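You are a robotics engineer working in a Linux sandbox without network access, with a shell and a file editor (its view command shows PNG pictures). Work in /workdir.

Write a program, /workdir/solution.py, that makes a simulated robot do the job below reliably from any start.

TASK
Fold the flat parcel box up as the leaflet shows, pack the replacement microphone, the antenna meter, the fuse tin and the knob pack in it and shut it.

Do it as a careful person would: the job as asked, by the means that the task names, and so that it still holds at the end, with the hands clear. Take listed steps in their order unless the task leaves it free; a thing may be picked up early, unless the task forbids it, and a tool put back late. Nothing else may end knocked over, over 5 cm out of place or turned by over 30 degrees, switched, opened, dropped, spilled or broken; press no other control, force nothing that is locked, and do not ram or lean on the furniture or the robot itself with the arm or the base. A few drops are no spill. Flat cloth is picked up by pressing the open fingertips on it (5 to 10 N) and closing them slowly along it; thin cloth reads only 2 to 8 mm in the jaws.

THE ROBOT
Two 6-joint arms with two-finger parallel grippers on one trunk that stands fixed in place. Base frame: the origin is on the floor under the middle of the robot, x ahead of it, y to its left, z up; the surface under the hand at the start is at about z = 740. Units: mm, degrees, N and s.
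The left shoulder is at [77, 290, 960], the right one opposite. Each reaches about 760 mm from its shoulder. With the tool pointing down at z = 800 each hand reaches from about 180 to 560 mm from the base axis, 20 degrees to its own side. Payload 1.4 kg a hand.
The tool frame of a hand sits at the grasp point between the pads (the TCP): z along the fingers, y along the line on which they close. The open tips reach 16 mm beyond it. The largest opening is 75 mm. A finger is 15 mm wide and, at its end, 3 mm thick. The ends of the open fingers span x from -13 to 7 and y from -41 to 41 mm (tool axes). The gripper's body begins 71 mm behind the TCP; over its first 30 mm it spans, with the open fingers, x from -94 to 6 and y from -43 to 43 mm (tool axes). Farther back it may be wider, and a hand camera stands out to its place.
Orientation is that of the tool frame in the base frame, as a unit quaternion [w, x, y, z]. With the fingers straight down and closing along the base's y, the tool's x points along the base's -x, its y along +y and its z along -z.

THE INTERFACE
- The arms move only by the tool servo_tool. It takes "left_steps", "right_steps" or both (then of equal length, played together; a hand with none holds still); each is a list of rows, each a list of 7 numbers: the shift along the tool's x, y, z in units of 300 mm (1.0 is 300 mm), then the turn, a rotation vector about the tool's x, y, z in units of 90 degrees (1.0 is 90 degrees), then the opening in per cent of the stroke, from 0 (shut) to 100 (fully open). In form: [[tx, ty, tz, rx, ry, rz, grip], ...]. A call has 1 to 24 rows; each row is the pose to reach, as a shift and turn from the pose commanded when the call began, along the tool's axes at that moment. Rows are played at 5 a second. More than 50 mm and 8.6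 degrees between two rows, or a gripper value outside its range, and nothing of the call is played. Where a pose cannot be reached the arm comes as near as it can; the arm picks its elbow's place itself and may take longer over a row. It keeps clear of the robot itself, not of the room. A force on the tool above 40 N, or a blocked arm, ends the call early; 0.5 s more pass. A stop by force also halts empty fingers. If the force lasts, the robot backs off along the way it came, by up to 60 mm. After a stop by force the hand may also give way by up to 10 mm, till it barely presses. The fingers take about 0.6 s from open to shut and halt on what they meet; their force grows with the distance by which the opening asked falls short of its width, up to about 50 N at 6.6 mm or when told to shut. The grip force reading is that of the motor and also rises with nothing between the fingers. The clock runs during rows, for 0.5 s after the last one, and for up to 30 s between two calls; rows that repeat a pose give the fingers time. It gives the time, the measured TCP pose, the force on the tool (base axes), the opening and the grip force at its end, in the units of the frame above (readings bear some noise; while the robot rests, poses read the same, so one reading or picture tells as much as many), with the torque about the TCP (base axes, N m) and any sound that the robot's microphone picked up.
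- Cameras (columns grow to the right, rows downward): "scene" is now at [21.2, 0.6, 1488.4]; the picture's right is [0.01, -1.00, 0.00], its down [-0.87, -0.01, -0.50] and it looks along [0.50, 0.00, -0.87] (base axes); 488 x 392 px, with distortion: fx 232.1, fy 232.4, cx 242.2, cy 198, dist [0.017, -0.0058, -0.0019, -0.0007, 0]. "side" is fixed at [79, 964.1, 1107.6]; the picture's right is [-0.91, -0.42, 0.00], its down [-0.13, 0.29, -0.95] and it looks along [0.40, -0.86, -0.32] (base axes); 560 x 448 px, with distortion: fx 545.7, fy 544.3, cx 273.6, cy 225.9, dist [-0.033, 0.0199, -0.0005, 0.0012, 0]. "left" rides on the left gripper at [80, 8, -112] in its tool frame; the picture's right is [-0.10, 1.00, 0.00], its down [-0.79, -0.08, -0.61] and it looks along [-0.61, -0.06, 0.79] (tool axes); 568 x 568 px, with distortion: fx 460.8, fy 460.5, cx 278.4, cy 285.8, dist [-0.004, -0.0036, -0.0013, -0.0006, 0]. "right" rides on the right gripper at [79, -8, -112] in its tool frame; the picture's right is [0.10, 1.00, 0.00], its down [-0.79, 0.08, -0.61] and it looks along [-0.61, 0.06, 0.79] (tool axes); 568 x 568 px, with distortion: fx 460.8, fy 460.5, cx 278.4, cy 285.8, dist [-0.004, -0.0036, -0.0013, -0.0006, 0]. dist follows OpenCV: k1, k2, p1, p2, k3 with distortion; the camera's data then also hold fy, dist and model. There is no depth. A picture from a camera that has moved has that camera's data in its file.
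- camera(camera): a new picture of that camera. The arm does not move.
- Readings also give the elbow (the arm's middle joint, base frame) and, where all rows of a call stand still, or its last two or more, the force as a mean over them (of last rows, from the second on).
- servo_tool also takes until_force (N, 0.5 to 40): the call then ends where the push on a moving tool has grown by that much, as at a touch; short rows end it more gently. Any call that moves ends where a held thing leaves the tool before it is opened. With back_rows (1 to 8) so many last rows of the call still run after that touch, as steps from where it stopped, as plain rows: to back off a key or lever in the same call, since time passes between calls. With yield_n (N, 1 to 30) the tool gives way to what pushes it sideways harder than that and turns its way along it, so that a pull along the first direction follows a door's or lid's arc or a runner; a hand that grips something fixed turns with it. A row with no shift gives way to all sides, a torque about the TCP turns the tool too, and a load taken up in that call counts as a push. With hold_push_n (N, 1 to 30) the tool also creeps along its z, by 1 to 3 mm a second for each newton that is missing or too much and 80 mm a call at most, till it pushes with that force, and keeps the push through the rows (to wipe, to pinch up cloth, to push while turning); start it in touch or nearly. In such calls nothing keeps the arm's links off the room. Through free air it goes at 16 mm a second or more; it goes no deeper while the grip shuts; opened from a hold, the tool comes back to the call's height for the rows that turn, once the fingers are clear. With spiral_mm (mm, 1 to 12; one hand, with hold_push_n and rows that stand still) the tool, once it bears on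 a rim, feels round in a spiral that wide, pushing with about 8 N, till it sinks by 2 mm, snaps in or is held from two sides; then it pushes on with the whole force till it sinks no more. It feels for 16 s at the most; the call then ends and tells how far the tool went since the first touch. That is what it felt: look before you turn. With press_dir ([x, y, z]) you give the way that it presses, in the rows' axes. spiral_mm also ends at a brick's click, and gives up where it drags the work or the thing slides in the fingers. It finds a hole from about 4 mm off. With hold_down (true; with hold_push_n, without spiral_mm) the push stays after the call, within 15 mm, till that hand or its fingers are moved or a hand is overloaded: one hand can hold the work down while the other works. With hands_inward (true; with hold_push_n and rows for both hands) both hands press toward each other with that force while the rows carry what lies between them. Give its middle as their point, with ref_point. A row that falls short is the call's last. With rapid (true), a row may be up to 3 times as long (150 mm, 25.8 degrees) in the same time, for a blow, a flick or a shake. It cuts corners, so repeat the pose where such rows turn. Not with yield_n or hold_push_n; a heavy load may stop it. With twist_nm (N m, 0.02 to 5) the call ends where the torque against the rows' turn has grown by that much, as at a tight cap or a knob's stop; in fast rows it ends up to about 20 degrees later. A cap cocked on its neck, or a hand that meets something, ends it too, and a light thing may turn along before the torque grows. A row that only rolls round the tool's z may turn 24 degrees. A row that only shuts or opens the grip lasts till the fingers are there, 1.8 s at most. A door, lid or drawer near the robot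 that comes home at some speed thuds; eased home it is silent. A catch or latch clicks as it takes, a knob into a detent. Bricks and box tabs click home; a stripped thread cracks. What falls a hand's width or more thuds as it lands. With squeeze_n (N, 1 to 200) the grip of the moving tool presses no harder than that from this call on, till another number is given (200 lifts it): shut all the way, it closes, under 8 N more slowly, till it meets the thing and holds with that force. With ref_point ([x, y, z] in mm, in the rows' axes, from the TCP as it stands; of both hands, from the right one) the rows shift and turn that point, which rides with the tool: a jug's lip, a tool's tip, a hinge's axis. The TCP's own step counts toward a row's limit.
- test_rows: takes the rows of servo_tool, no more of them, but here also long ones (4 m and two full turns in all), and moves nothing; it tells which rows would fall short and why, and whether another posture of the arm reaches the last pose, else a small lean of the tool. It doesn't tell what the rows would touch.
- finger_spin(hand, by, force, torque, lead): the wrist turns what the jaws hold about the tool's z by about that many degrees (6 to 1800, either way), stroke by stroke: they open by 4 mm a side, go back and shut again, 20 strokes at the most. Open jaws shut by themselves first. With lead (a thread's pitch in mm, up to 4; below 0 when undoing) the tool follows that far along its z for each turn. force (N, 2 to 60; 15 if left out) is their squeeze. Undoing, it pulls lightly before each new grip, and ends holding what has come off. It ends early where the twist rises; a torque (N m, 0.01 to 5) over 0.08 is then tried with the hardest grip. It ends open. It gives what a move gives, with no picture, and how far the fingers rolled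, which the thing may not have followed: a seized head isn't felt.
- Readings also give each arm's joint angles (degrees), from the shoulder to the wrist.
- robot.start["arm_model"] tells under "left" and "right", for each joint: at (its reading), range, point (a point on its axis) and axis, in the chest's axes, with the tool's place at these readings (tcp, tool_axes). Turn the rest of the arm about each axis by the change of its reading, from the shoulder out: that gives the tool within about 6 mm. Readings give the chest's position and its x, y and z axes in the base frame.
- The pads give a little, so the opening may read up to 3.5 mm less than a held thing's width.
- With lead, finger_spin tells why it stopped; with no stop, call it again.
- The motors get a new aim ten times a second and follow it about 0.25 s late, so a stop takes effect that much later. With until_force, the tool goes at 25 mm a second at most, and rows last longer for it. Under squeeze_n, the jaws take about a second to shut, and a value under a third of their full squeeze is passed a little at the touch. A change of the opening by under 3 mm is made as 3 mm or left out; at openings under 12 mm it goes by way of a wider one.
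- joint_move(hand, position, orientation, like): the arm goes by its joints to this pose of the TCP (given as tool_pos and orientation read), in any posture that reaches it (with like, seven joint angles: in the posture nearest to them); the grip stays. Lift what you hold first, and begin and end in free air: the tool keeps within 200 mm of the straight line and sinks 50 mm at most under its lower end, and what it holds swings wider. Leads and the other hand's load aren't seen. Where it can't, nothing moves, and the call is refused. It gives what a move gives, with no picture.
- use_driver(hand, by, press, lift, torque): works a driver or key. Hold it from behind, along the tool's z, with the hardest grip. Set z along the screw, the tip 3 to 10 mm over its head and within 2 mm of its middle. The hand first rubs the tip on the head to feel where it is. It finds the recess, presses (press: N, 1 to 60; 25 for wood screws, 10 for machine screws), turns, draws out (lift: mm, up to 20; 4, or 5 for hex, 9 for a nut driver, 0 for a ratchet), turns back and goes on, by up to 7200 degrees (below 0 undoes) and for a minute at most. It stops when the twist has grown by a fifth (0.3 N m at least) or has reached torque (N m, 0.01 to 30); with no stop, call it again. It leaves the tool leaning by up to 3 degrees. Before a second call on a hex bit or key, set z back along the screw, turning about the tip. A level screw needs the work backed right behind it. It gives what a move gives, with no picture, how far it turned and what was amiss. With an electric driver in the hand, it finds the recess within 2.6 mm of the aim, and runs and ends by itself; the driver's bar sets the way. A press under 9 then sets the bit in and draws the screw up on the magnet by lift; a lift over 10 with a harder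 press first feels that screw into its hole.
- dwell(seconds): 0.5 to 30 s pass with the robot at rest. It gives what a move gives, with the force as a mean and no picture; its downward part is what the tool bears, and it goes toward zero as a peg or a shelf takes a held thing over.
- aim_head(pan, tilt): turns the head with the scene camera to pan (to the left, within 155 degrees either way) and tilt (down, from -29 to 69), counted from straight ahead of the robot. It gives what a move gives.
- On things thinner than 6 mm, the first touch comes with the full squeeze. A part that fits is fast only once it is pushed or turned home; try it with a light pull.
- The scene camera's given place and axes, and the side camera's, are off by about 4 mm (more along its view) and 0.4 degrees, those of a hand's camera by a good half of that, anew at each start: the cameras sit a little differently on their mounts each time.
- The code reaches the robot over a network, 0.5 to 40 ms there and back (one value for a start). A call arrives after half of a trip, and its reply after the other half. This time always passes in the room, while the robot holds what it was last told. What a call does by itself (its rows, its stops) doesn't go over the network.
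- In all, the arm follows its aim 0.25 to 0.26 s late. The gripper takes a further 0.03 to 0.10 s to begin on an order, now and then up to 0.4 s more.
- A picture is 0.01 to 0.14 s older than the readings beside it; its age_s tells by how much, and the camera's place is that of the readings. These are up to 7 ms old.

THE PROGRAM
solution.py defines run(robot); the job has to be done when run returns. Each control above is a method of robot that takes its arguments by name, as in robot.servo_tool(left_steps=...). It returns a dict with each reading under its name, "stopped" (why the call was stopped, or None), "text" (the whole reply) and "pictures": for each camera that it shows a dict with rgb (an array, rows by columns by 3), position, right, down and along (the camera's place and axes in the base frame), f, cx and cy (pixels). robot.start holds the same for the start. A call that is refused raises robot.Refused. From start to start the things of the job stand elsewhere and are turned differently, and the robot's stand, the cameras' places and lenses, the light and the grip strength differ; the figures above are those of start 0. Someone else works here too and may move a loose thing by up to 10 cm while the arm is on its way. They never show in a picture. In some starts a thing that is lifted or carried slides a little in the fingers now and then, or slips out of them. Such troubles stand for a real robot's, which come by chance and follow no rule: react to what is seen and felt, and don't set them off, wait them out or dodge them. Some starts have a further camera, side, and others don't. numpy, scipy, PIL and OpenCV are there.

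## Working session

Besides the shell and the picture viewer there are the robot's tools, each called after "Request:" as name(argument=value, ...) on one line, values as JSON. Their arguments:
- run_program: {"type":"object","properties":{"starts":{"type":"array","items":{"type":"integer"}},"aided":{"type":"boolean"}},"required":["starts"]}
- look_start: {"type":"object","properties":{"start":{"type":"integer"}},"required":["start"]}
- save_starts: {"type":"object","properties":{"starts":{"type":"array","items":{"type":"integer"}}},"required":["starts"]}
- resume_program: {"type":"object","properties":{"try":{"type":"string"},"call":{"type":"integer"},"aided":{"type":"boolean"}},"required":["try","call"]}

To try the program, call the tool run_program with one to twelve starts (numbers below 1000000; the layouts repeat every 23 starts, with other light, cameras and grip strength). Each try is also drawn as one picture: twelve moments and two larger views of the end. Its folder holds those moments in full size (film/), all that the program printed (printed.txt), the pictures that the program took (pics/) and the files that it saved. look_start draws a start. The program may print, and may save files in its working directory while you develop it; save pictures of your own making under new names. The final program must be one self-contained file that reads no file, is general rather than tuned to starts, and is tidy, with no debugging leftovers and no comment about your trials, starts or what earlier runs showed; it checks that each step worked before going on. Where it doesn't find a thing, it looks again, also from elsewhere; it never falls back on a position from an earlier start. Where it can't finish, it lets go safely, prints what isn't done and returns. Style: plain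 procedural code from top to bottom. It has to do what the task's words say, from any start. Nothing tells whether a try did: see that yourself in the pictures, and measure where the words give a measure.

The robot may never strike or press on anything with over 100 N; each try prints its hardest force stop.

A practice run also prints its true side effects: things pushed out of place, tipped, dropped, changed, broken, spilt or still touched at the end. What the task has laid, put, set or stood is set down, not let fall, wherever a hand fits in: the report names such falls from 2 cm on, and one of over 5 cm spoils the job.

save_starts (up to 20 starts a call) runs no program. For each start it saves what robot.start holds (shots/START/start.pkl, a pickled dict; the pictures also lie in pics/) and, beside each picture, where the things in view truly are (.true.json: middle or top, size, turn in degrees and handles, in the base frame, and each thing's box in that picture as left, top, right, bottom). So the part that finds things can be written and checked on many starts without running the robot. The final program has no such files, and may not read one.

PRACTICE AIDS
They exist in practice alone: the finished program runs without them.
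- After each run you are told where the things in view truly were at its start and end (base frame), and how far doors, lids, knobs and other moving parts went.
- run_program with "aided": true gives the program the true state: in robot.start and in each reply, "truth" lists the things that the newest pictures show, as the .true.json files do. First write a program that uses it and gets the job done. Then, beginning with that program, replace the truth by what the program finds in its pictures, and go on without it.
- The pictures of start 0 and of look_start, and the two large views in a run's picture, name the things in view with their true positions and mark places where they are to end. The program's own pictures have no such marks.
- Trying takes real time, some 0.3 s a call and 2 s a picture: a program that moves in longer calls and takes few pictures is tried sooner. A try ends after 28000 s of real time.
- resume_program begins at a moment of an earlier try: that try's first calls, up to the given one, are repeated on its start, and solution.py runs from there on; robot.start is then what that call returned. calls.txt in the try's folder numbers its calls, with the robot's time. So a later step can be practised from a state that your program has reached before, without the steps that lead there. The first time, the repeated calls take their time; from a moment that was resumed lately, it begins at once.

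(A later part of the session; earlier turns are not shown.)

```bash
cd /workdir && cat src/d_survey.py src/f_lid.py src/z_run.py src/dbg.py lg.sh mk.sh
```

```text
# ---------------------------------------------------------------- keeping clear

def spread_over(outline, step):
    """Points on and within an outline."""
    corners = np.array(outline, np.float32)
    rim = [np.linspace(a, b, int(np.linalg.norm(b - a) / step) + 1, endpoint=False)
           for a, b in zip(corners, np.roll(corners, -1, 0))]
    us, vs = (np.arange(low, high, step, dtype=float) for low, high in zip(corners.min(0), corners.max(0)))
    inside = [(u, v) for u in us for v in vs if cv2.pointPolygonTest(corners, (u, v), True) > step / 2]
    points = np.vstack(rim + [np.reshape(inside, (-1, 2))])
    return np.c_[points, np.zeros(len(points))]


SHEETS = [spread_over(panel[3], 10) for panel in PANELS.values()]
TOPS = {name: spread_over(oblong(-length / 2, length / 2, width / 2), 6) + height * Z
        for name, ((length, width, height), outline, patch) in ITEMS.items()}


def in_box(pose):
    """A thing's pose in the box's frame."""
    return np.r_[(heading().T @ np.r_[pose[:2] - S['box'][:2], 0])[:2], pose[2] - S['box'][2]]


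def floor_under(pose):
    return 3. * (np.abs(in_box(pose)[:2]) < [96, 79]).all()


def obstacles(without=None):
    """Points on the box, the leaflet and the things to pack."""
    parts = [points @ R.T + shift for R, shift, points in zip(*panel_frames(S['box'], S['fold']), SHEETS)]
    parts += [to_room(TOPS[name] + floor_under(pose) * Z, pose) for name, pose in S['items'].items() if name != without]
    points = np.vstack(parts + [leaflet_points()])
    return points[points[:, 2] > TABLE + 8]


def hand_room(p, R, gap, points):
    """The room between a hand, with its fingertips at p, and some points or the table."""
    x, y, z = ((points - p) @ R + TIP).T
    y = np.abs(y)
    thick, back = np.interp(-z, (-16, 20, 54), (3, 10, 24)), np.interp(-z, (-16, 20, 54), (-6, -36, -62))
    parts = [(z - 16, -72 - z, x - 6.5, .75 * (back - x), gap / 2 - y, y - gap / 2 - thick),
             (z + 75, -190 - z, x - 11, -98 - x, y - 47), (z + 94, -140 - z, x - 104, -x, y - 34)]
    hull = (HULL[HULL[:, 2] < 0] - TIP) @ R.T + p
    return min(min(np.max(part, axis=0).min() for part in parts), hull[:, 2].min() - TABLE - 4)


def stand_room(hand, q, gap=75):
    """The room between a hand, as it truly is and as it is read, and the slab that the arms stand on."""
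    rings = [(-6, 3, 16), (-36, 10, -20), (-64, 18, -40), (-92, 26, -58), (-94, 43 - gap / 2, -100)]
    hull = [(x, s * (gap / 2 + y), z) for back, y, z in rings for x in (back, 7) for s in (-1, 1)]
    hull += [(98, s * 26, z) for s in (-1, 1) for z in (-105, -140)]
    points = np.vstack([hull @ R.T + p for p, R in (true_pose(hand, q), forward(hand, q)[:2])])
    return np.linalg.norm(np.maximum(np.abs(points - [0, 0, 823]) - [160, 425, 37], 0), axis=1).min()


def room_at(hand, p, R, point=TIP, gap=75):
    """Degrees left at the joints, or millimetres to spare between the hand and the robot's stand, at a pose."""
    q, room = solve(hand, p - R @ point, R)
    return room if room < -10 else min(room, stand_room(hand, q, gap) - 14)


def clearance(hand, q, gap, things, other):
    """The room between an arm and the table, the things on it, the robot's stand and the other arm's balls."""
    middles, radii = balls(hand, q + ARM[hand]['offset'], gap)
    middles = middles + ARM[hand]['shift']
    arms = np.linalg.norm(middles[:, None] - other[0], axis=2) - radii[:, None] - other[1]
    return min((things.query(middles)[0] - radii).min(), (middles[:, 2] - radii).min() - TABLE - 15,
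               stand_room(hand, q, gap), arms.min() + 5)


def travel(hand, p, R, gap=None, point=TIP):
    """Swing to a pose in free air, by the shortest of some ways that keeps clear of everything."""
    start, goal = ARM[hand]['q'], nearest(hand, p, R, point)
    ARM[hand].update(lead=(ARM[hand]['lead'] + FRICTION) / 2, sag=ARM[hand]['sag'] / 2)
    things, wide, known = cKDTree(obstacles()), max(opening(hand), gap or 0), {}
    idle, = set(SIDE) - {hand}
    middles, radii = balls(idle, ARM[idle]['q'] + ARM[idle]['offset'], opening(idle))

    def lifted(q):
        at, axes = true_pose(hand, q)
        ways = [(0, 35), (35, 0), (0, 80), (70, 30), (0, 140), (60, 110), (0, 210)]
        found = [solve(hand, at - back * axes[:, 2] + up * Z, axes)[0] for back, up in ways]
        return [q] + [np.clip(q, LIMITS[:, 0] + 3, LIMITS[:, 1] - 3) for q in found]

    def leg(a, b):
        key = (a.tobytes(), b.tobytes())
        if key not in known:
            count = int(np.abs((b - a) * [2, 2, 2, 1, 1, .5]).max() / 6) + 2
            known[key] = min(clearance(hand, q, wide, things, (middles + ARM[idle]['shift'], radii))
                             for q in np.linspace(a, b, count))
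        return known[key]

    wanted = min(28., leg(start, start) - 1, leg(goal, goal) - 1)
    ways = [[start, a, b, goal] for a in lifted(start) for b in lifted(goal)]
    ways.sort(key=lambda stops: np.abs(np.diff(stops, axis=0)[:, :5]).sum())
    best = (-np.inf, None)
    for stops in ways:
        room = min(leg(stops[0], stops[1]), leg(stops[2], stops[3]), wanted)
        if room > best[0]:
            far = np.abs(stops[1] - stops[2]).max() > 12
            room = min(room, leg(stops[1], stops[2]) - far * (28 - wanted))
            best = max(best, (room, stops), key=lambda pair: pair[0])
        if best[0] >= wanted:
            break
    if best[0] < min(wanted - 3, 10): print('   travel', hand, 'wanted %d got %d' % (wanted, best[0]))
    rows = []
    for a, b in zip(best[1][:-1], best[1][1:]):
        if a is not b:
            rows += sweep_joints(hand, b, None if a is start and b is not goal else gap)
            rows += rows[-1:] if b is not goal else []
    return play({hand: rows})


def leaning(hand, p, spin=0., pitch=0., roll=0.):
    """Tool axes at p: pointing down, pitched away from the shoulder, rolled and spun about the fingers."""
    azimuth = np.degrees(np.arctan2(p[1] - 300 * SIDE[hand], p[0] - 60))
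    return rot(Z, azimuth) @ rot(Y, -pitch) @ rot(X, roll) @ rot(Z, spin) @ DOWN


def rest_pose(hand):
    p = np.array([250., 470 * SIDE[hand], 920])
    return p, leaning(hand, p)


def park(hand):
    if np.linalg.norm(where(hand) - rest_pose(hand)[0]) > 30:
        travel(hand, *rest_pose(hand), 75)


def viewpoint(hand, target, spin, pitch, roll, distance=250):
    """A reachable tool pose, clear of everything, from which the hand's camera sees the target."""
    points = obstacles()
    for more in (0, 10, 20, 30, 40, -10):
        R = leaning(hand, target, spin, pitch + more, roll)
        for back in range(distance, distance + 130, 20):
            p = target - R @ (unit([-.42, 0, .91]) * back + [80, 0, -112] - TIP)
            low = p[2] - 38 * abs(R[2, 1])
            if low > TABLE + 60 and hand_room(p, R, 75, points) > 25 and room_at(hand, p, R) > 6:
                return p, R
    return None


# ---------------------------------------------------------------- looking round

def find_blank():
    """Find the flat box, the table's edges and the leaflet with the scene camera."""
    for pan in (15, 35, -5):
        call('aim_head', pan=pan, tilt=62)
        picture = photo('scene')
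        pose, share = match_blank(picture, range(-90, 91, 3))
        if share > .5:
            for reach in (4, 3, 2):
                marks = blank_marks(picture, picture['camera'], pose, reach)
                pose = least_squares(lambda x: misfit(picture, picture['camera'], x, marks), pose,
                                     loss='cauchy', f_scale=.4).x
            S['box'] = S['first seen'] = pose
            S.update(table=find_table(picture), leaflet=find_leaflet(picture), pan=pan)
            if S['leaflet'] is not None:
                return
    raise GiveUp('the flat box and its leaflet were not found')


def find_items(names):
    """Find these things with the scene camera, turning the head if need be."""
    for hand in SIDE:
        park(hand)
    before = {name: S['items'].pop(name) for name in names if name in S['items']}
    for pan in (S['pan'], S['pan'] - 25, S['pan'] - 45):
        call('aim_head', pan=pan, tilt=62)
        S['items'].update(spot_items(photo('scene'), [name for name in names if name not in S['items']]))
        if set(names) <= set(S['items']):
            break
    same = lambda a, b: a in before and b in S['items'] and np.linalg.norm((S['items'][b] - before[a])[:2]) < 22
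    if set(DARK) <= set(names) & set(S['items']) and (same(*DARK) or same(*DARK[::-1])):
        S['items'].update(zip(DARK, [S['items'][name] for name in DARK[::-1]]))
    S['items'].update({name: before[name] for name in names if same(name, name)})
    call('aim_head', pan=S['pan'], tilt=62)
    return set(names) <= set(S['items'])


VIEWS = {       # place looked at (u, v), then spin, pitch and roll of the hand
    'left': [(-40, 130, 0, 0, 0), (30, 140, -80, 0, 0), (-60, -70, -80, -20, 0), (40, -110, 0, 20, -25),
             (-40, -110, 80, 0, 0), (40, 110, 80, 35, 0), (40, 120, 0, 15, 25), (0, -120, 0, 0, 0),
             (0, 200, 40, 10, 0), (-20, -100, -40, 10, 0)],
    'right': [(0, -140, 0, 0, 0), (-40, -120, 75, 20, 0), (0, -90, 0, 45, 20), (30, -120, -75, 20, 0),
              (0, -120, 0, 25, -25), (-30, -110, 40, 45, -15), (-20, -130, -40, 10, 0), (0, -100, -30, 40, 0),
              (20, -130, 30, 15, 15)],
}


def learn_arms():
    """The readings are some degrees off: find the true joint angles from pictures of the flat blank."""
    views, done = [], []
    for hand in SIDE:
        count = 0
        for u, v, *angles in VIEWS[hand]:
            pose = viewpoint(hand, place(u, v, 0), *angles)
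            if pose is None or count == 7:
                continue
            travel(hand, *pose, 75)
            settle(hand, within=3)
            picture = photo(hand)
            marks = fit_view(picture, S['box'])
            if marks:
                views.append((picture, marks))
                count += 1
                error = calibrate(done + [hand], views)
        park(hand)
        print(hand, count, count and round(error, 2), ARM[hand]['offset'], ARM[hand]['shift'])
        if count < 4 or error > 2:
            return False
        done.append(hand)
    return True


def survey():
    play({hand: sweep_joints(hand, nearest(hand, *rest_pose(hand), TIP), 75) for hand in SIDE})
    for _ in range(3):
        find_blank()
        if learn_arms() and np.linalg.norm(match_blank(photo('scene'), [S['box'][2]])[0] - S['box']) < 15:
            return
        for arm in ARM.values():
            arm.update(offset=np.zeros(6), shift=np.zeros(3), mount=np.zeros(6))
    raise GiveUp('the arms could not be calibrated')


def look(camera, ranges=None, spread=5., picture=None):
    """Bring the box's pose and some of its creases' angles up to date. Tells whether the picture showed them."""
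    picture, ranges = picture or photo(camera), ranges or {}
    for name, pose in S['items'].items():
        blot(picture, picture['hidden'], corners_of(name, pose, 3))
    for wide in (spread, 2.5 * spread):
        fit = fit_box(picture, S['box'], S['fold'], ranges, wide)
        seen(camera, fit, ranges)
        if fit and fit['share'] > .55 and fit['count'] >= 25:
            sure = [name for name in ranges if fit['unsure'][name] < 3 and fit['shares'][name] > .4]
            S['box'] = fit['pose']
            S['fold'].update({name: fit['fold'][name] for name in sure})
            return len(sure) == len(ranges)
    return False


def inspect(hand, ranges):
    """Measure the box and some of its creases, from elsewhere if need be. Tells whether the hand stayed put."""
    if look(hand, ranges):
        return True
    index = NAMES.index(next(iter(ranges), 'base'))
    for spin, roll in (0, 0), (70, 0), (-70, 0), (0, 25), (0, -25):
        R, shift = (part[index] for part in panel_frames(S['box'], S['fold']))
        pose = viewpoint(hand, R @ SHEETS[index].mean(0) + shift, spin, 10, roll, 290)
        if pose and arm_gap({**{other: ARM[other]['q'] for other in SIDE}, hand: nearest(hand, *pose, TIP)},
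                            dict.fromkeys(SIDE, 75)) > 15:
            travel(hand, *pose, 75)
            settle(hand, within=4)
            if look(hand, ranges, 10):
                return False
    park(hand)
    if not look('scene', ranges, 20):
        raise GiveUp('the box was lost from sight')
    return False


def approach(hand, pose, back, gap, ranges):
    """Bring a hand to some way behind a pose on the box, and look from there where that pose truly is."""
    sure = False
    for _ in range(4):
        p, R = pose()
        travel(hand, p - back * R[:, 2], R, gap)
        settle(hand, within=3)
        if sure:
            break
        sure = not inspect(hand, ranges)
        if not sure and np.linalg.norm(pose()[0] - p) < 12:
            break
    return pose()


# ---------------------------------------------------------------- the lid

STATIONS = {'lid': (402, 77, 8), 'wings': (405, 70, 27), 'flap': (405, 110, -3), 'shut': (393, 66, 5)}
LID_GRIP = ([-15, 319, 0], [.34, -.94, 0], -X)      # on the flat blank: the place, the fingers' way, the camera's side
FLAP_GRIP = ([-22, 319, 0], [.5, -.866, 0], -X)


def wall_pose():
    return front_pose(-75.8, 42, 0)


def carry_box(station):
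    """Slide the box by its front wall to a station and press it onto the table there."""
    hand = 'right'
    park('left')
    if ARM[hand]['force'].any():
        move(hand, (where(hand), None), rows=3)
    else:
        grab(hand, wall_pose, 45, {}, 9, 40)
    before, stops = S['box'].copy(), []
    slip = where(hand) - wall_pose()[0]
    for share in np.linspace(0, 1, 9)[1:]:
        S['box'] = before + (STATIONS[station] - before) * share
        p, R = wall_pose()
        stops.append((p + slip, R))
    move(hand, *stops, step=12, angle=3)
    settle(hand, within=2)
    move(hand, (None, None), force=(0, 0, -12), rows=5)
    st(hand, 'carried')


def lid_ranges(*names):
    return {key: span for name in ('back', 'lid') + names for key, span in about(name, 16).items()}


def take(name, grip, gap, ranges, **angles):
    grab('left', lambda: on_panel(name, *grip, **angles), gap, ranges, back=60)
    S['fold'].update(angles)


def bend(name, grip, angles, force=(0, 0, 0)):
    """Move the panel in the left hand's fingers so that the creases come to these angles."""
    start = {key: S['fold'][key] for key in angles}
    count = int(max(abs(angles[key] - start[key]) for key in angles) / 5) + 1
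    stops = [on_panel(name, *grip, **{key: start[key] + (angles[key] - start[key]) * i / count for key in angles})
             for i in range(1, count + 1)]
    move('left', *stops, step=14, force=force)
    S['fold'].update(angles)


def raise_lid():
    """Lift the lid by its flap, crease the back wall and then the lid."""
    hand = 'left'
    pinch_up('flap', (-10, 288.3, 0), (0, 1, 0), (-1, 0, 0), 53, lambda: S['fold']['flap'] > 17, back=12)
    take('flap', LID_GRIP, 46, about('flap', 12), flap=46)
    bend('flap', LID_GRIP, dict(back=20, flap=35, lid=3))
    for back, lid, flap in (45, 6, 22), (70, 9, 10), (90, 14, 0):
        bend('flap', LID_GRIP, dict(back=back, flap=flap, lid=lid), 2 * rot(way(1, 0, 0), back) @ way(0, 1, 0))
    move(hand, (None, None), force=way(0, -1.2, 2), rest=2)
    call('dwell', seconds=4)
    st(hand, 'back set')
    ARM[hand]['force'] = way(0, -.5, -6)
    for back, lid, flap in (82, 22, 3), (76, 27, 6), (66, 36, 8), (56, 46, 10), (48, 54, 10), (44, 58, 10), (44, 58, 10):
        S['fold'].update(back=back, lid=lid, flap=flap)
        steer(hand, on_panel('flap', *LID_GRIP), most=14, step=5, rows=3)
        st(hand, 'lid')
    call('dwell', seconds=4)
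    bend('flap', LID_GRIP, dict(back=45, lid=28, flap=15))
    let_go(hand)
    inspect(hand, {'back': (5, 70), 'lid': (0, 60), 'flap': (-10, 50)})
    if S['fold']['back'] < 22 or S['fold']['lid'] < 10:
        raise GiveUp('the lid does not stay up')


def fold_wing(e):
    hand, name = 'left', ENDS[e] + ' wing'
    grip = ([e * 133, 247, 0], -Y, -e * X)
    for most in (156, 160, 163):
        now = int(S['fold'][name])
        first = max(range(now, now + 40, 2), key=lambda a: min(4, room_at(hand, *on_panel(name, *grip, **{name: a}))))
        take(name, grip, 66 if now < 40 else 44, lid_ranges(), **{name: first})
        for back, lid, angle in (50, 24, max(80, first)), (55, 26, 130), (58, 28, most):
            bend(name, grip, {'back': back, 'lid': lid, name: angle})
        call('dwell', seconds=4)
        st(hand, 'wing')
        bend(name, grip, {'back': 45, 'lid': 22, name: springs_to(most)})
        let_go(hand)
        inspect(hand, {name: (0, 115), **lid_ranges()})
        if S['fold'][name] > 82:
            return
    raise GiveUp('the %s does not stay in' % name)


def fold_flap():
    hand = 'left'
    for _ in range(3):
        take('flap', FLAP_GRIP, 66, {**lid_ranges(), **about('flap', 25)})
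        bend('flap', FLAP_GRIP, dict(back=20, flap=max(50, S['fold']['flap']), lid=24))
        bend('flap', FLAP_GRIP, dict(back=13, flap=104, lid=24), way(0, 3, 1))
        call('dwell', seconds=4)
        st(hand, 'flap')
        bend('flap', FLAP_GRIP, dict(back=30, lid=30, flap=58))
        let_go(hand)
        inspect(hand, {**lid_ranges(), 'flap': (0, 80)})
        if S['fold']['flap'] > 40:
            return
    raise GiveUp('the flap does not stay in')


def fold_lid():
    carry_box('lid')
    raise_lid()
    carry_box('wings')
    for e in ENDS:
        fold_wing(e)
    carry_box('flap')
    fold_flap()
    carry_box('shut')
    let_go('right', 36, 60)


def lid_pose(back, lid, s, aside=0.):
    """The left hand's pose with its shut fingertips on the outside of the lid, s from its crease."""
    p = on_panel('lid', [0, 140.2 + s, -3.5 - aside], -Y, -X, back=back, lid=lid)[0]
    lean = np.interp(back + lid, (50, 100, 180), (70, 45, 35))
    return p, rot(way(0, 1, 0), -28) @ tilted(way(-1, 0, 0), way(0, 1, 0), lean)


def flap_pose(lid, flap, aside=0.):
    """The right hand's pose with the side of its shut fingers at the flap's edge."""
    edge = on_panel('flap', [0, 341.3, 0], -Y, -X, back=90, lid=lid, flap=flap)[0]
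    return edge + way(0, -5 - aside, -12), front_pose(0, 0, 6)[1]


def shut_lid():
    """The left hand brings the lid over while the right one steadies the box and then tucks the flap in."""
    hand = 'left'
    move('right', approach('right', lambda: front_pose(-92, 50, 40, 0), 40, 0, {}), step=10)
    settle('right', within=2)
    move('right', front_pose(-82.5, 50, 40, 0), step=3)
    st('right', 'stop')
    behind = lambda: lid_pose(S['fold']['back'], S['fold']['lid'], 25, 8)
    p, R = behind()
    travel(hand, p - 45 * R[:, 2], R, 0)
    move(hand, behind(), step=10)
    settle(hand, within=2)
    back, lid = S['fold']['back'], S['fold']['lid']
    for share in np.linspace(0, 1, 6):
        steer(hand, lid_pose(back + (90 - back) * share, lid + 9 * share, 25), step=8)
    st(hand, 'raise')
    for angle, s in zip(np.linspace(lid + 9, 58, 6), (28, 40, 55, 70, 85, 95)):
        steer(hand, lid_pose(90, angle, s), step=6)
    st(hand, 'lid')
    S['fold'].update(back=90, lid=58)
    move('right', front_pose(-125, 60, 40, 0), flap_pose(58, S['fold']['flap'], 35), step=12)
    settle('right', within=3)
    look('right', {**about('lid', 12), **about('flap', 20)}, 3)
    flap = S['fold']['flap']
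    move('right', flap_pose(58, flap, 8), step=12)
    for angle in np.linspace(flap, 106, 7):
        steer('right', flap_pose(58, angle), step=4)
    st('right', 'flap')
    for lid in 62, 66, 70, 74:
        steer(hand, lid_pose(90, lid, 95), step=4)
        steer('right', front_pose(-66, 77, 6, 0), step=4)
    st(hand, 'in')
    S['fold'].update(lid=74, flap=99)
    move('right', front_pose(-120, 82, 15, 0), step=8)
    look('right', {**about('lid', 14), 'flap': (30, 115)}, 3)
    for lid in 80, 85, 88, 90, 90:
        steer(hand, lid_pose(90, lid, 100), most=12, step=4)
        st(hand, 'down')
    call('dwell', seconds=4)
    S['fold'].update(lid=90, flap=90)
    lift_off(hand)
    park('right')
    inspect(hand, {'lid': (60, 100)})
    st(hand, 'shut')
    if S['fold']['lid'] < 84:
        raise GiveUp('the lid does not stay shut')


# ---------------------------------------------------------------- the job

def get_ready():
    survey()
    foot = np.interp([60, 300], S['leaflet'][:, 1], S['leaflet'][:, 0]).min()
    S.update(work=np.array([np.clip(foot - 180, 384, 396), 175, 0.]), packed=set())


def withdraw():
    """Set down whatever is held, open the fingers and take the hands away."""
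    for hand in SIDE:
        try:
            if where(hand)[2] < TABLE + 130 or opening(hand) < 12:
                let_go(hand, min(75, opening(hand) + 25))
            park(hand)
        except (GiveUp, S['robot'].Refused) as reason:
            print('The %s hand could not be taken away: %s.' % (hand, reason))


STEPS = [(get_ready, 'finding the box'), (clear_table, 'making room'), (fold_sides, 'folding the sides'),
         (fold_ears, 'folding the ears'), (fold_front, 'folding the front wall'), (fold_lid, 'folding the lid'),
         (pack, 'packing'), (shut_lid, 'shutting the box')]


def run(robot):
    begin(robot)
    for index, (step, title) in enumerate(STEPS):
        try:
            step()
        except (GiveUp, robot.Refused) as reason:
            print('Stopped because %s. Not done: %s.' % (reason, ', '.join(title for _, title in STEPS[index:])))
            break
    withdraw()

# ---- dev helpers
import pickle, os, time, sys
np.set_printoptions(precision=1, suppress=True, linewidth=200)
LOG = []; CALLS = []; TRUTH = {}; SHOWN = {}
START = int(os.getcwd().split('start')[-1].split('_')[0]) if 'start' in os.getcwd() else -1
import builtins, glob, traceback
def print(*a, **k):
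    with open('log.txt', 'a') as f: builtins.print(*a, file=f)
_call = call
def call(name, **a):
    r = _call(name, **a); S['n'] = S.get('n', 0) + 1
    for t in r.get('truth', []): TRUTH[t['name'].replace('flat parcel box', '').strip() or 'box'] = dict(t, at=S['read']['t'])
    if name == 'servo_tool':
        CALLS.append({h: (ARM[h]['told'], ARM[h]['q'], ARM[h]['way'], joints(h), r[h + '_wrist_force'], r[h + '_moment'], ARM[h]['push']) for h in SIDE})
    extra = [(k, v) for k, v in r.items() if not any(w in k for w in ('tool_pos', 'orientation', 'force', 'moment', 'opening', 'joint', 'elbow', 'chest', 'head', 'truth', 'pictures', 'text', 'stopped', 'taken', 'so far')) and k != 't']
    if extra or r['stopped']: print('  NOTE', S['n'], r['stopped'], extra)
    if name == 'camera':
        c = a['camera']
        if c in r['pictures']: LOG.append(dict(n=S['n'], cam=c, pic=r['pictures'][c], q={h: joints(h) for h in SIDE}, op={h: opening(h) for h in SIDE}, arm=pickle.loads(pickle.dumps(ARM)), truth=dict(TRUTH), tag=S.get('tag'), gains=S['gains'], box=pickle.loads(pickle.dumps(S.get('box'))), fold=dict(S.get('fold', {}))))
    return r
def dump():
    pickle.dump(LOG, open('log.pkl', 'wb')); pickle.dump(CALLS, open('calls.pkl', 'wb'))
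def mark(name):
    pickle.dump(({k: v for k, v in S.items() if k != 'robot'}, ARM, TRUTH), open('ck_%s.pkl' % name, 'wb')); print('MARK', name, 'call', S['n'], 't', S['read']['t'])
def restore(robot, path):
    s, a, t = pickle.load(open(path, 'rb')); t = {k: dict(v, at=0) for k, v in t.items()}; S.update(s); ARM.update(a); TRUTH.update(t); S['robot'] = robot
    for h in SIDE: ARM[h].setdefault('force', np.zeros(3))
def ang():
    s = ' '.join(''.join(w[0] for w in k.split()).upper() + '=%d' % t['now'] + ('' if t['at'] > S['read']['t'] - .45 else '?') for k, t in sorted(TRUTH.items()) if 'now' in t and abs(t['now'] - SHOWN.get(k, 0)) > 1.2)
    for k, t in TRUTH.items():
        if 'now' in t and abs(t['now'] - SHOWN.get(k, 0)) > 1.2: SHOWN[k] = t['now']
    if 'box' in TRUTH:
        t = TRUTH['box']; s += ' box %s %d %d' % (np.round(t['centre']).astype(int).tolist(), t['yaw'], t['tilt'])
    return s
def st(h, tag='', point=TIP):
    c, B = place(0, 0, 0), heading()
    p, R = true_pose(h, joints(h)); w, Rw = true_pose(h, ARM[h]['q']); r = S['read']
    print(f"[{S['n']}] {tag} {h[0]}", B.T @ (p + R @ point - c), 'e', B.T @ (p + R @ point - w - Rw @ point), 'r', B.T @ turn_of(R @ Rw.T), 'f', B.T @ ARM[h]['force'], 'op', r[h + '_opening'], r[h + '_gripper_force'], ang(), 'ROOM %d' % S['room'] if S.get('room', 99) < 40 else ''); S['room'] = 99
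def peek(tag=None):
    S['tag'] = tag
    call('camera', camera='scene')
    try: call('camera', camera='side')
    except Exception: pass
    S['tag'] = None
def true_box():
    P = {'left side': (-96.5, 0), 'right side': (96.5, 0), 'front wall': (0, -79), 'back wall': (0, 79)}
    n = TRUTH['box']['at']
    A = [(0, 0)] + [P[k] for k in P if k in TRUTH and TRUTH[k]['at'] > n - 2]; B = [TRUTH['box']['centre'][:2]] + [TRUTH[k]['pivot'][:2] for k in P if k in TRUTH and TRUTH[k]['at'] > n - 2]
    A = np.array(A, float); B = np.array(B, float)
    return least_squares(lambda x: np.r_[(A @ rot(Z, x[2])[:2, :2].T + x[:2] - B).ravel(), x[2] - TRUTH['box']['yaw']], np.r_[B[0], TRUTH['box']['yaw']]).x
TNAMES = {'front': 'front wall', 'top': 'wall top', 'inner': 'inner wall', 'back': 'back wall', 'lid': 'lid', 'flap': 'lid flap'}
for _e, _n in (('near', 'left'), ('far', 'right')):
    TNAMES.update({_e + ' side': _n + ' side', _e + ' wing': _n + ' lid wing', _e + ' front ear': _n + ' front ear', _e + ' back ear': _n + ' back ear'})
def true_fold(T=None):
    T = T or TRUTH
    f = {k: T.get(v, {}).get('now', 0.) for k, v in TNAMES.items()}
    n = T['box']['at']; fresh = [k for k in ('back', 'lid', 'flap', 'near wing', 'far wing') if TNAMES[k] in T and T[TNAMES[k]]['at'] > n - 2]
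    stale = [k for k in ('back', 'lid') if k not in fresh]
    if stale and fresh:
        pose = np.r_[T['box']['centre'][:2], T['box']['yaw']]; old = np.array([S.get('fold', f)[k] for k in stale])
        def err(x):
            g = {**f, **dict(zip(stale, x))}; out = []
            for k in fresh:
                o = np.array(PANELS[k][3]); R, t = folded(k, g)
                out.append(to_room(R @ np.r_[(o.min(0) + o.max(0)) / 2, 0] + t, pose) - T[TNAMES[k]]['centre'])
            return np.r_[np.ravel(out), (x - old) / 15]
        f.update(zip(stale, least_squares(err, old).x))
    return f

def short(k): return ''.join(w[0] for w in k.split()).upper() if ' ' in k else k
def seen(camera, fit, ranges):
    if LOG: LOG[-1].update(ranges=dict(ranges), items=dict(S['items']))
    if not fit: return print('   look', S['n'], camera, 'NO FIT', ranges)
    s = '   look %d %s moved %s share %.2f n %d' % (S['n'], camera, fit['pose'] - S['box'], fit['share'], fit['count'])
    if 'box' in TRUTH:
        s += ' err %s' % (fit['pose'] - true_box()); t = true_fold()
    for k in ranges:
        s += ' %s %.0f%s u%.1f s%.1f' % (short(k), fit['fold'][k], '/%.0f' % t[k] if 'box' in TRUTH else '', fit['unsure'][k], fit['shares'][k])
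    print(s)
TITEMS = {'microphone': 'replacement microphone'}
def true_item(name):
    t = TRUTH.get(TITEMS.get(name, name))
    return None if t is None else np.r_[t['centre'][:2], t['yaw'] + 90]
def sighted(name, best, found, score):
    t = true_item(best)
    if LOG: LOG[-1].update(item=name, items=dict(S['items']))
    print('   sight', S['n'], name, '' if best == name else 'IS ' + best, found, 'score %.2f' % score, '' if t is None else 'err %s' % np.r_[(found - t)[:2], (found[2] - t[2] + 90) % 180 - 90])
def run(robot):
    begin(robot); first = 0; S['n'] = 0; note = 'DONE'
    if robot.start['t'] > 1:
        for path in sorted(glob.glob('/workdir/runs/*_start%d/ck_*.pkl' % START))[::-1]:
            s = pickle.load(open(path, 'rb'))[0]
            if abs(s['read']['t'] - robot.start['t']) < .35 and 'next' in s:
                restore(robot, path); first = [f.__name__ for f, _ in STEPS].index(S['next']); print('resumed', path); break
        else: raise Exception('no checkpoint')
    if first and 'AFTER' in globals(): AFTER()
    try:
        for step, title in STEPS[first:]:
            S['next'] = step.__name__
            if S['n']: mark(step.__name__)
            if step.__name__ == globals().get('UNTIL'): note = 'UNTIL'; break
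            step()
            if step is get_ready: print('scene', S['box'], 'table', np.array(S['table']), 'leaflet', S['leaflet'].ravel(), 'work', S['work'])
    except Exception as e:
        note = 'FAILED in %s: %r' % (S['next'], e); print(traceback.format_exc())
        try: peek('fail')
        except Exception: pass
    try:
        if note == 'DONE': withdraw(); peek('end')
    except Exception: print(traceback.format_exc())
    SHOWN.clear(); print(note, ang()); builtins.print(note, 't', S['read']['t'], 'calls', S['n'])
    dump()
#!/bin/bash
# lg.sh run start [from-pattern] : compact log
sed -n "/${3:-.}/,\$p" /workdir/runs/$1_start$2/log.txt | sed -E 's/\[ +/[/g; s/ +/ /g; s/\. /  /g; s/ +/ /g; s/ r \[[^]]*\] f/ f/; s/ f \[-?0 -?0 -?0\.?\]//; s/\(the readings.*//' | grep -v '^ *File\|^ *[~^]*$' | cut -c1-${W:-170}
#!/bin/bash
cd /workdir; cat src/a_kin.py src/b_move.py src/c_see.py src/cc_track.py src/cd_things.py $(ls src/[d-z]_*.py) src/dbg.py "$@" > solution.py; python -m py_compile solution.py
```

```bash
cd /workdir && for s in 3 1; do echo "=== $s"; ./lg.sh 053 $s 'MARK fold_front' | head -48; done
```

```text
=== 3
MARK fold_front call 474 t 726.9
 look 478 left moved [-1.1 -0.3 0.4] share 0.91 n 177 err [6 5.2 0.8]
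[483] hold l [-5.7 52.2 1.9] e [-5.7 2.2 -2.6] f [0 0 -24.] op 0.0 22.8 RBE=87 box [393, 169, 741] 0 0 
 look 490 right moved [-1.2 0.7 0.2] share 1.00 n 171 err [4.8 5.9 1 ] front 0/0 u0.7 s1.0
[496] floor r [-9.9 -217.2 -1.5] e [0.1 -3.2 -0.5] f [0 0 -7.] op 15.5 0.0 box [393, 169, 741] 0 0 
[498] edge r [-6.1 -204.8 0.3] e [3.9 0.2 1.3] f [-0 7.5 -7 ] op 16.2 1.5 box [393, 169, 741] 0 0 
[506] lift r [-8.4 -154.3 79.3] e [1.6 16.8 -5.7] f [-0 5.7 -3.7] op 15.8 0.1 box [393, 169, 741] 0 0 
[509] left r [-11.5 -216.1 57.8] e [-1.5 -0.1 -2.2] op 15.8 0.0 box [393, 169, 741] 0 0 
 look 516 right moved [1.5 -0.1 0 ] share 0.99 n 173 err [6.2 5.6 1.1] front 1/1 u0.6 s1.0
[523] floor r [-10.5 -217.2 -1.8] e [-0.5 -3.2 -0.9] f [0 0 -7.] op 15.5 0.1 box [393, 169, 741] 0 0 
[525] edge r [-6.9 -203.9 0.7] e [3.1 1.1 1.6] f [-0 7.5 -7 ] op 16.2 2.4 box [393, 169, 741] 0 0 
[533] lift r [-10 -149.4 82.4] e [-0 21.7 -2.6] f [0 6.3 -4.2] op 15.8 0.0 box [393, 170, 741] 0 0 
[536] left r [-11.8 -214.7 59.9] e [-1.8 1.3 -0.2] op 15.8 0.1 box [393, 170, 741] 0 0 
 look 540 right moved [-0.6 0.6 0 ] share 0.99 n 174 err [5.6 5.8 1.1] front 1/1 u0.6 s1.0
[546] floor r [-9.7 -216.8 -1.4] e [0.3 -2.8 -0.8] f [0 0 -7.] op 15.5 0.1 box [393, 170, 741] 0 0 
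[548] edge r [-8.1 -204.5 0.4] e [1.9 0.5 0.9] f [0 7.5 -7 ] op 16.2 1.8 box [393, 170, 741] 0 0 
[556] lift r [-8.8 -152.9 83.5] e [1.2 18.3 -1.8] f [0 5.4 -3.4] op 15.8 0.0 box [393, 170, 741] 0 0 
[559] left r [-7.6 -212.4 62.1] e [2.4 3.6 1.7] op 15.8 0.1 box [393, 170, 741] 0 0 
 look 563 right moved [-0.5 0.1 -0 ] share 0.99 n 176 err [5 5.8 1.1] front 1/1 u0.6 s1.0
[572] floor r [-10.7 -218.3 -1.4] e [-0.7 -4.3 -1 ] f [0 0 -7.] op 15.1 0.1 box [393, 170, 741] 0 0 
[574] edge r [-7.4 -204 0.8] e [2.6 1 1.2] f [-0 7.5 -7 ] op 16.2 2.1 box [393, 170, 741] 0 0 
[582] lift r [-8.1 -150.6 80.8] e [1.9 20.6 -4.8] f [-0 6.7 -4.6] op 15.8 0.1 IW=-1 box [393, 170, 741] 0 0 
[585] left r [-8.3 -217.3 61.2] e [1.7 -1.3 0.5] op 15.8 0.2 box [393, 170, 741] 0 0 
 look 589 right moved [1.6 -0.5 -0.1] share 0.98 n 175 err [6.6 5.1 1.1] front 0/0 u0.6 s1.0
Traceback (most recent call last):
<run_path>.GiveUp: the front wall could not be raised
FAILED in fold_front: GiveUp('the front wall could not be raised') IW=-1 LBE=87 LFE=87 LS=86 RBE=87 RFE=86 RS=86 box [393, 170, 741] 0 0
=== 1
MARK fold_front call 443 t 680.2
 look 448 left moved [-3.2 -0.8 -0.2] share 0.88 n 173 err [3 1 0.3]
[454] hold l [-7.3 51.8 1.4] e [-7.3 1.8 -2 ] f [0 0 -24.] op 0.0 23.3 RBE=87 box [394, 172, 741] 0 0 
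 look 458 right moved [-0.1 1.1 0.5] share 0.98 n 180 err [2.5 2 0.9] front 0/0 u0.6 s1.0
[467] floor r [-11.4 -216.2 -2.4] e [-1.4 -2.2 -0.6] f [0 0 -7.] op 15.7 0.1 box [394, 172, 741] 0 0 
[469] edge r [-8.7 -204.6 -0.2] e [1.3 0.4 1.5] f [-0 7.5 -7 ] op 16.5 2.5 box [394, 172, 741] 0 0 
[477] lift r [-6.6 -153.4 80.6] e [3.4 17.7 -3.6] f [0 5.7 -3.7] op 16.0 0.0 IW=-1 WT=2 box [394, 172, 741] 0 0 
[480] left r [-8.1 -213.5 58 ] e [1.9 2.5 -1.3] op 16.0 0.1 box [394, 172, 741] 0 0 
 look 483 right moved [1.1 0.2 -0.2] share 0.98 n 176 err [3.6 2.2 0.7] front 1/0 u0.6 s1.0
[492] floor r [-13.9 -217.8 -2 ] e [-3.9 -3.8 -0.5] f [0 0 -7.] op 15.7 0.1 box [394, 172, 741] 0 0 
[494] edge r [-12.2 -204.5 -0.5] e [-2.2 0.5 1 ] f [0 7.5 -7 ] op 16.5 1.5 box [394, 172, 741] 0 0 
[502] lift r [-9.4 -168.9 74.4] e [0.6 2.3 -10 ] f [0 6.3 -4.2] op 16.2 1.4 FW=21 IW=13 WT=24 box [394, 172, 741] 0 0 
[505] left r [-9.2 -218.5 56 ] e [0.8 -2.5 -3.5] op 16.0 0.1 FW=6 IW=0 WT=9 box [394, 172, 741] 0 0 
 look 509 right moved [0.6 0.1 -0 ] share 0.84 n 157 err [4.2 2.3 0.7] front 11/6 u0.6 s0.7
[511] under r [-13.2 -201.6 7.2] e [-3.2 -1.6 -1.8] op 0.0 9.3 box [394, 172, 741] 0 0 
[517] up r [-8.6 -75.2 88.4] e [1.4 2.8 2.4] f [0 1.9 -1 ] op 0.0 10.0 FW=87 IW=4 LFE=89 RFE=89 WT=18 box [394, 172, 741] 0 0 
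[522] roll 62 r [-11.1 -65 75.9] e [-1.1 -5.6 0 ] f [1.1 7.1 -4 ] op 0.0 9.7 FW=91 IW=8 LFE=109 LS=85 RFE=107 WT=37 box [394, 172, 741] 0 0 
[528] roll 90 r [-6.3 -31.3 74.3] e [3.7 12.7 7.8] f [0.9 -0.2 -4.4] op 63.3 1.3 FW=88 IW=11 LFE=92 RFE=92 WT=68 box [394, 172, 741] 0 0 
[530] roll 120 r [-5.7 -37.1 56.5] e [4.3 7.8 8.5] f [0.5 -1.5 -4.9] op 54.9 1.4 FW=85 IW=14 LFE=90 LS=89 RFE=90 RS=89 WT=88 box [394, 172, 741] 0 0 ROOM 37
[533] roll 156 r [-10.5 -54.8 18.1] e [-0.5 1.8 -2.7] f [0 -2.6 -3.6] op 41.7 1.1 FW=89 IW=60 LFE=89 RFE=89 WT=96 box [394, 172, 741] 0 0 ROOM 32
[535] squeezed r [-10 -75.9 19.6] e [0 -3.9 2.6] f [0 0 -2.] op 8.4 50.4 FW=90 IW=109 WT=71 box [395, 172, 741] 0 0 ROOM 28
 NOTE 537 None [('heard', 'click, click')]
[537] rubbed r [-10.1 -77.4 12 ] e [-0.1 -1.5 0.4] f [0 0 -12.] op 9.5 10.4 IW=99 WT=80 box [395, 172, 741] 0 0 ROOM 30
MARK fold_lid call 542 t 807.9
 look 547 right moved [-1.8 -0.4 0.1] share 0.95 n 161 err [2 1.7 1.1]
[553] around r [-11.6 -75.4 41.6] e [-1.6 0.4 -0.4] op 45.1 0.1 box [395, 172, 741] 0 0 ROOM 31
[554] gripped r [-11.5 -75.2 41.6] e [-1.5 0.6 -0.4] op 9.0 35.8 box [395, 172, 742] 0 0 
[558] carried r [-12.6 -77.1 38.3] e [-1.3 -2.1 -3.3] f [0 0 -12.] op 9.0 35.2 box [400, 76, 742] 7 0 
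 look 562 left moved [3.3 -0.2 0.1] share 0.69 n 64 err [5 0.7 1 ] flap 0/0 u2.3 s0.6
[571] press l [-14.8 283.9 3.5] e [-4.8 0.6 -0.1] f [0 0 -12.] op 66.9 0.1 box [400, 76, 742] 7 0 
[573] sq l [-15.1 289.5 2.7] e [-5.1 2.5 -0.8] f [0 0 -12.] op 51.5 7.0 LF=1 box [400, 76, 742] 7 0 
[575] roll 44 l [-15.2 290.9 5.1] e [-5.2 4.4 0.4] f [0 0 -12.] op 48.2 6.7 LF=48 box [400, 76, 742] 7 0 
 look 582 left moved [1.2 0.9 0.1] share 0.70 n 65 err [6 1.6 1 ] flap 23/22 u2.1 s0.6
 look 586 left moved [-0.6 -3.4 -0.4] share 0.83 n 179 err [5.3 -1.9 0.6] flap 22/22 u1.1 s0.6
[589] around l [-14.2 309.9 24.6] e [0.8 0.3 1 ] op 45.1 0.3 LF=22 box [400, 76, 742] 7 0 
[590] gripped l [-13.1 311.2 25.3] e [1.9 1.6 1.7] op 2.5 21.8 LF=45 box [401, 76, 742] 7 0 
[596] back set l [-10.1 39.3 240.8] e [4.9 3.6 4.6] f [-0 -1.2 2 ] op 2.5 22.4 L=9 LF=3 box [399, 76, 744] 8 2 ROOM 10
[597] lid l [-9.4 40.9 235.2] e [5.6 -1.8 0.1] f [-0.6 -0.4 -6 ] op 2.5 21.6 L=12 LF=4 box [399, 76, 741] 8 0 ROOM 10
[598] lid l [-10 46.7 235.5] e [5 -3.8 1.3] f [-1.1 -0 -6.3] op 2.5 22.1 LF=7 box [399, 76, 741] 8 0 ROOM 12
[599] lid l [-10.7 62.3 236.5] e [4.3 -0.3 5.3] f [-1.5 0.1 -7.5] op 2.5 21.6 LF=14 box [399, 76, 741] 8 0 ROOM 17
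[600] lid l [-11.2 73.6 231.7] e [3.8 2.7 6.1] f [-1.9 0 -8.8] op 2.5 22.1 L=27 LF=16 box [399, 76, 741] 8 0 ROOM 25
[601] lid l [-11.6 76 217.1] e [3.4 -1.7 -3.2] f [-2.3 -0 -8 ] op 2.5 22.3 L=56 LF=8 box [399, 76, 741] 8 0 ROOM 30
[602] lid l [-12.2 75.3 211.4] e [2.8 -5.4 -6 ] f [-2.6 0.2 -6.8] op 2.5 22.6 L=64 LF=5 box [399, 76, 741] 8 0 ROOM 34
[603] lid l [-11.9 78.2 212.3] e [3.1 -2.5 -5.1] f [-3.1 0.2 -5.6] op 2.5 22.6 box [399, 76, 741] 8 0 ROOM 34
 look 610 left moved [0.6 2.4 0.8] share 0.88 n 233 err [7.1 1.1 0.7] back 46/44 u1.1 s0.8 lid 24/26 u1.3 s0.8 flap 16/14 u1.0 s0.9
[618] carried r [-18.1 -73.9 38 ] e [-2.1 -0.7 -2.3] f [0 0 -12.] op 9.0 36.3 BW=42 L=26? LF=13? box [396, 71, 741] 26 0 
 look 624 left moved [1.4 3.6 -0.3] share 0.97 n 69 err [10.1 2.7 0.4] back 43/44 u1.9 s1.0 lid 26/24 u2.1 s1.0
[630] around l [-133.8 163.9 141.2] e [-0.8 1.5 -1.6] op 66.9 0.0 box [396, 71, 741] 26 0 
```

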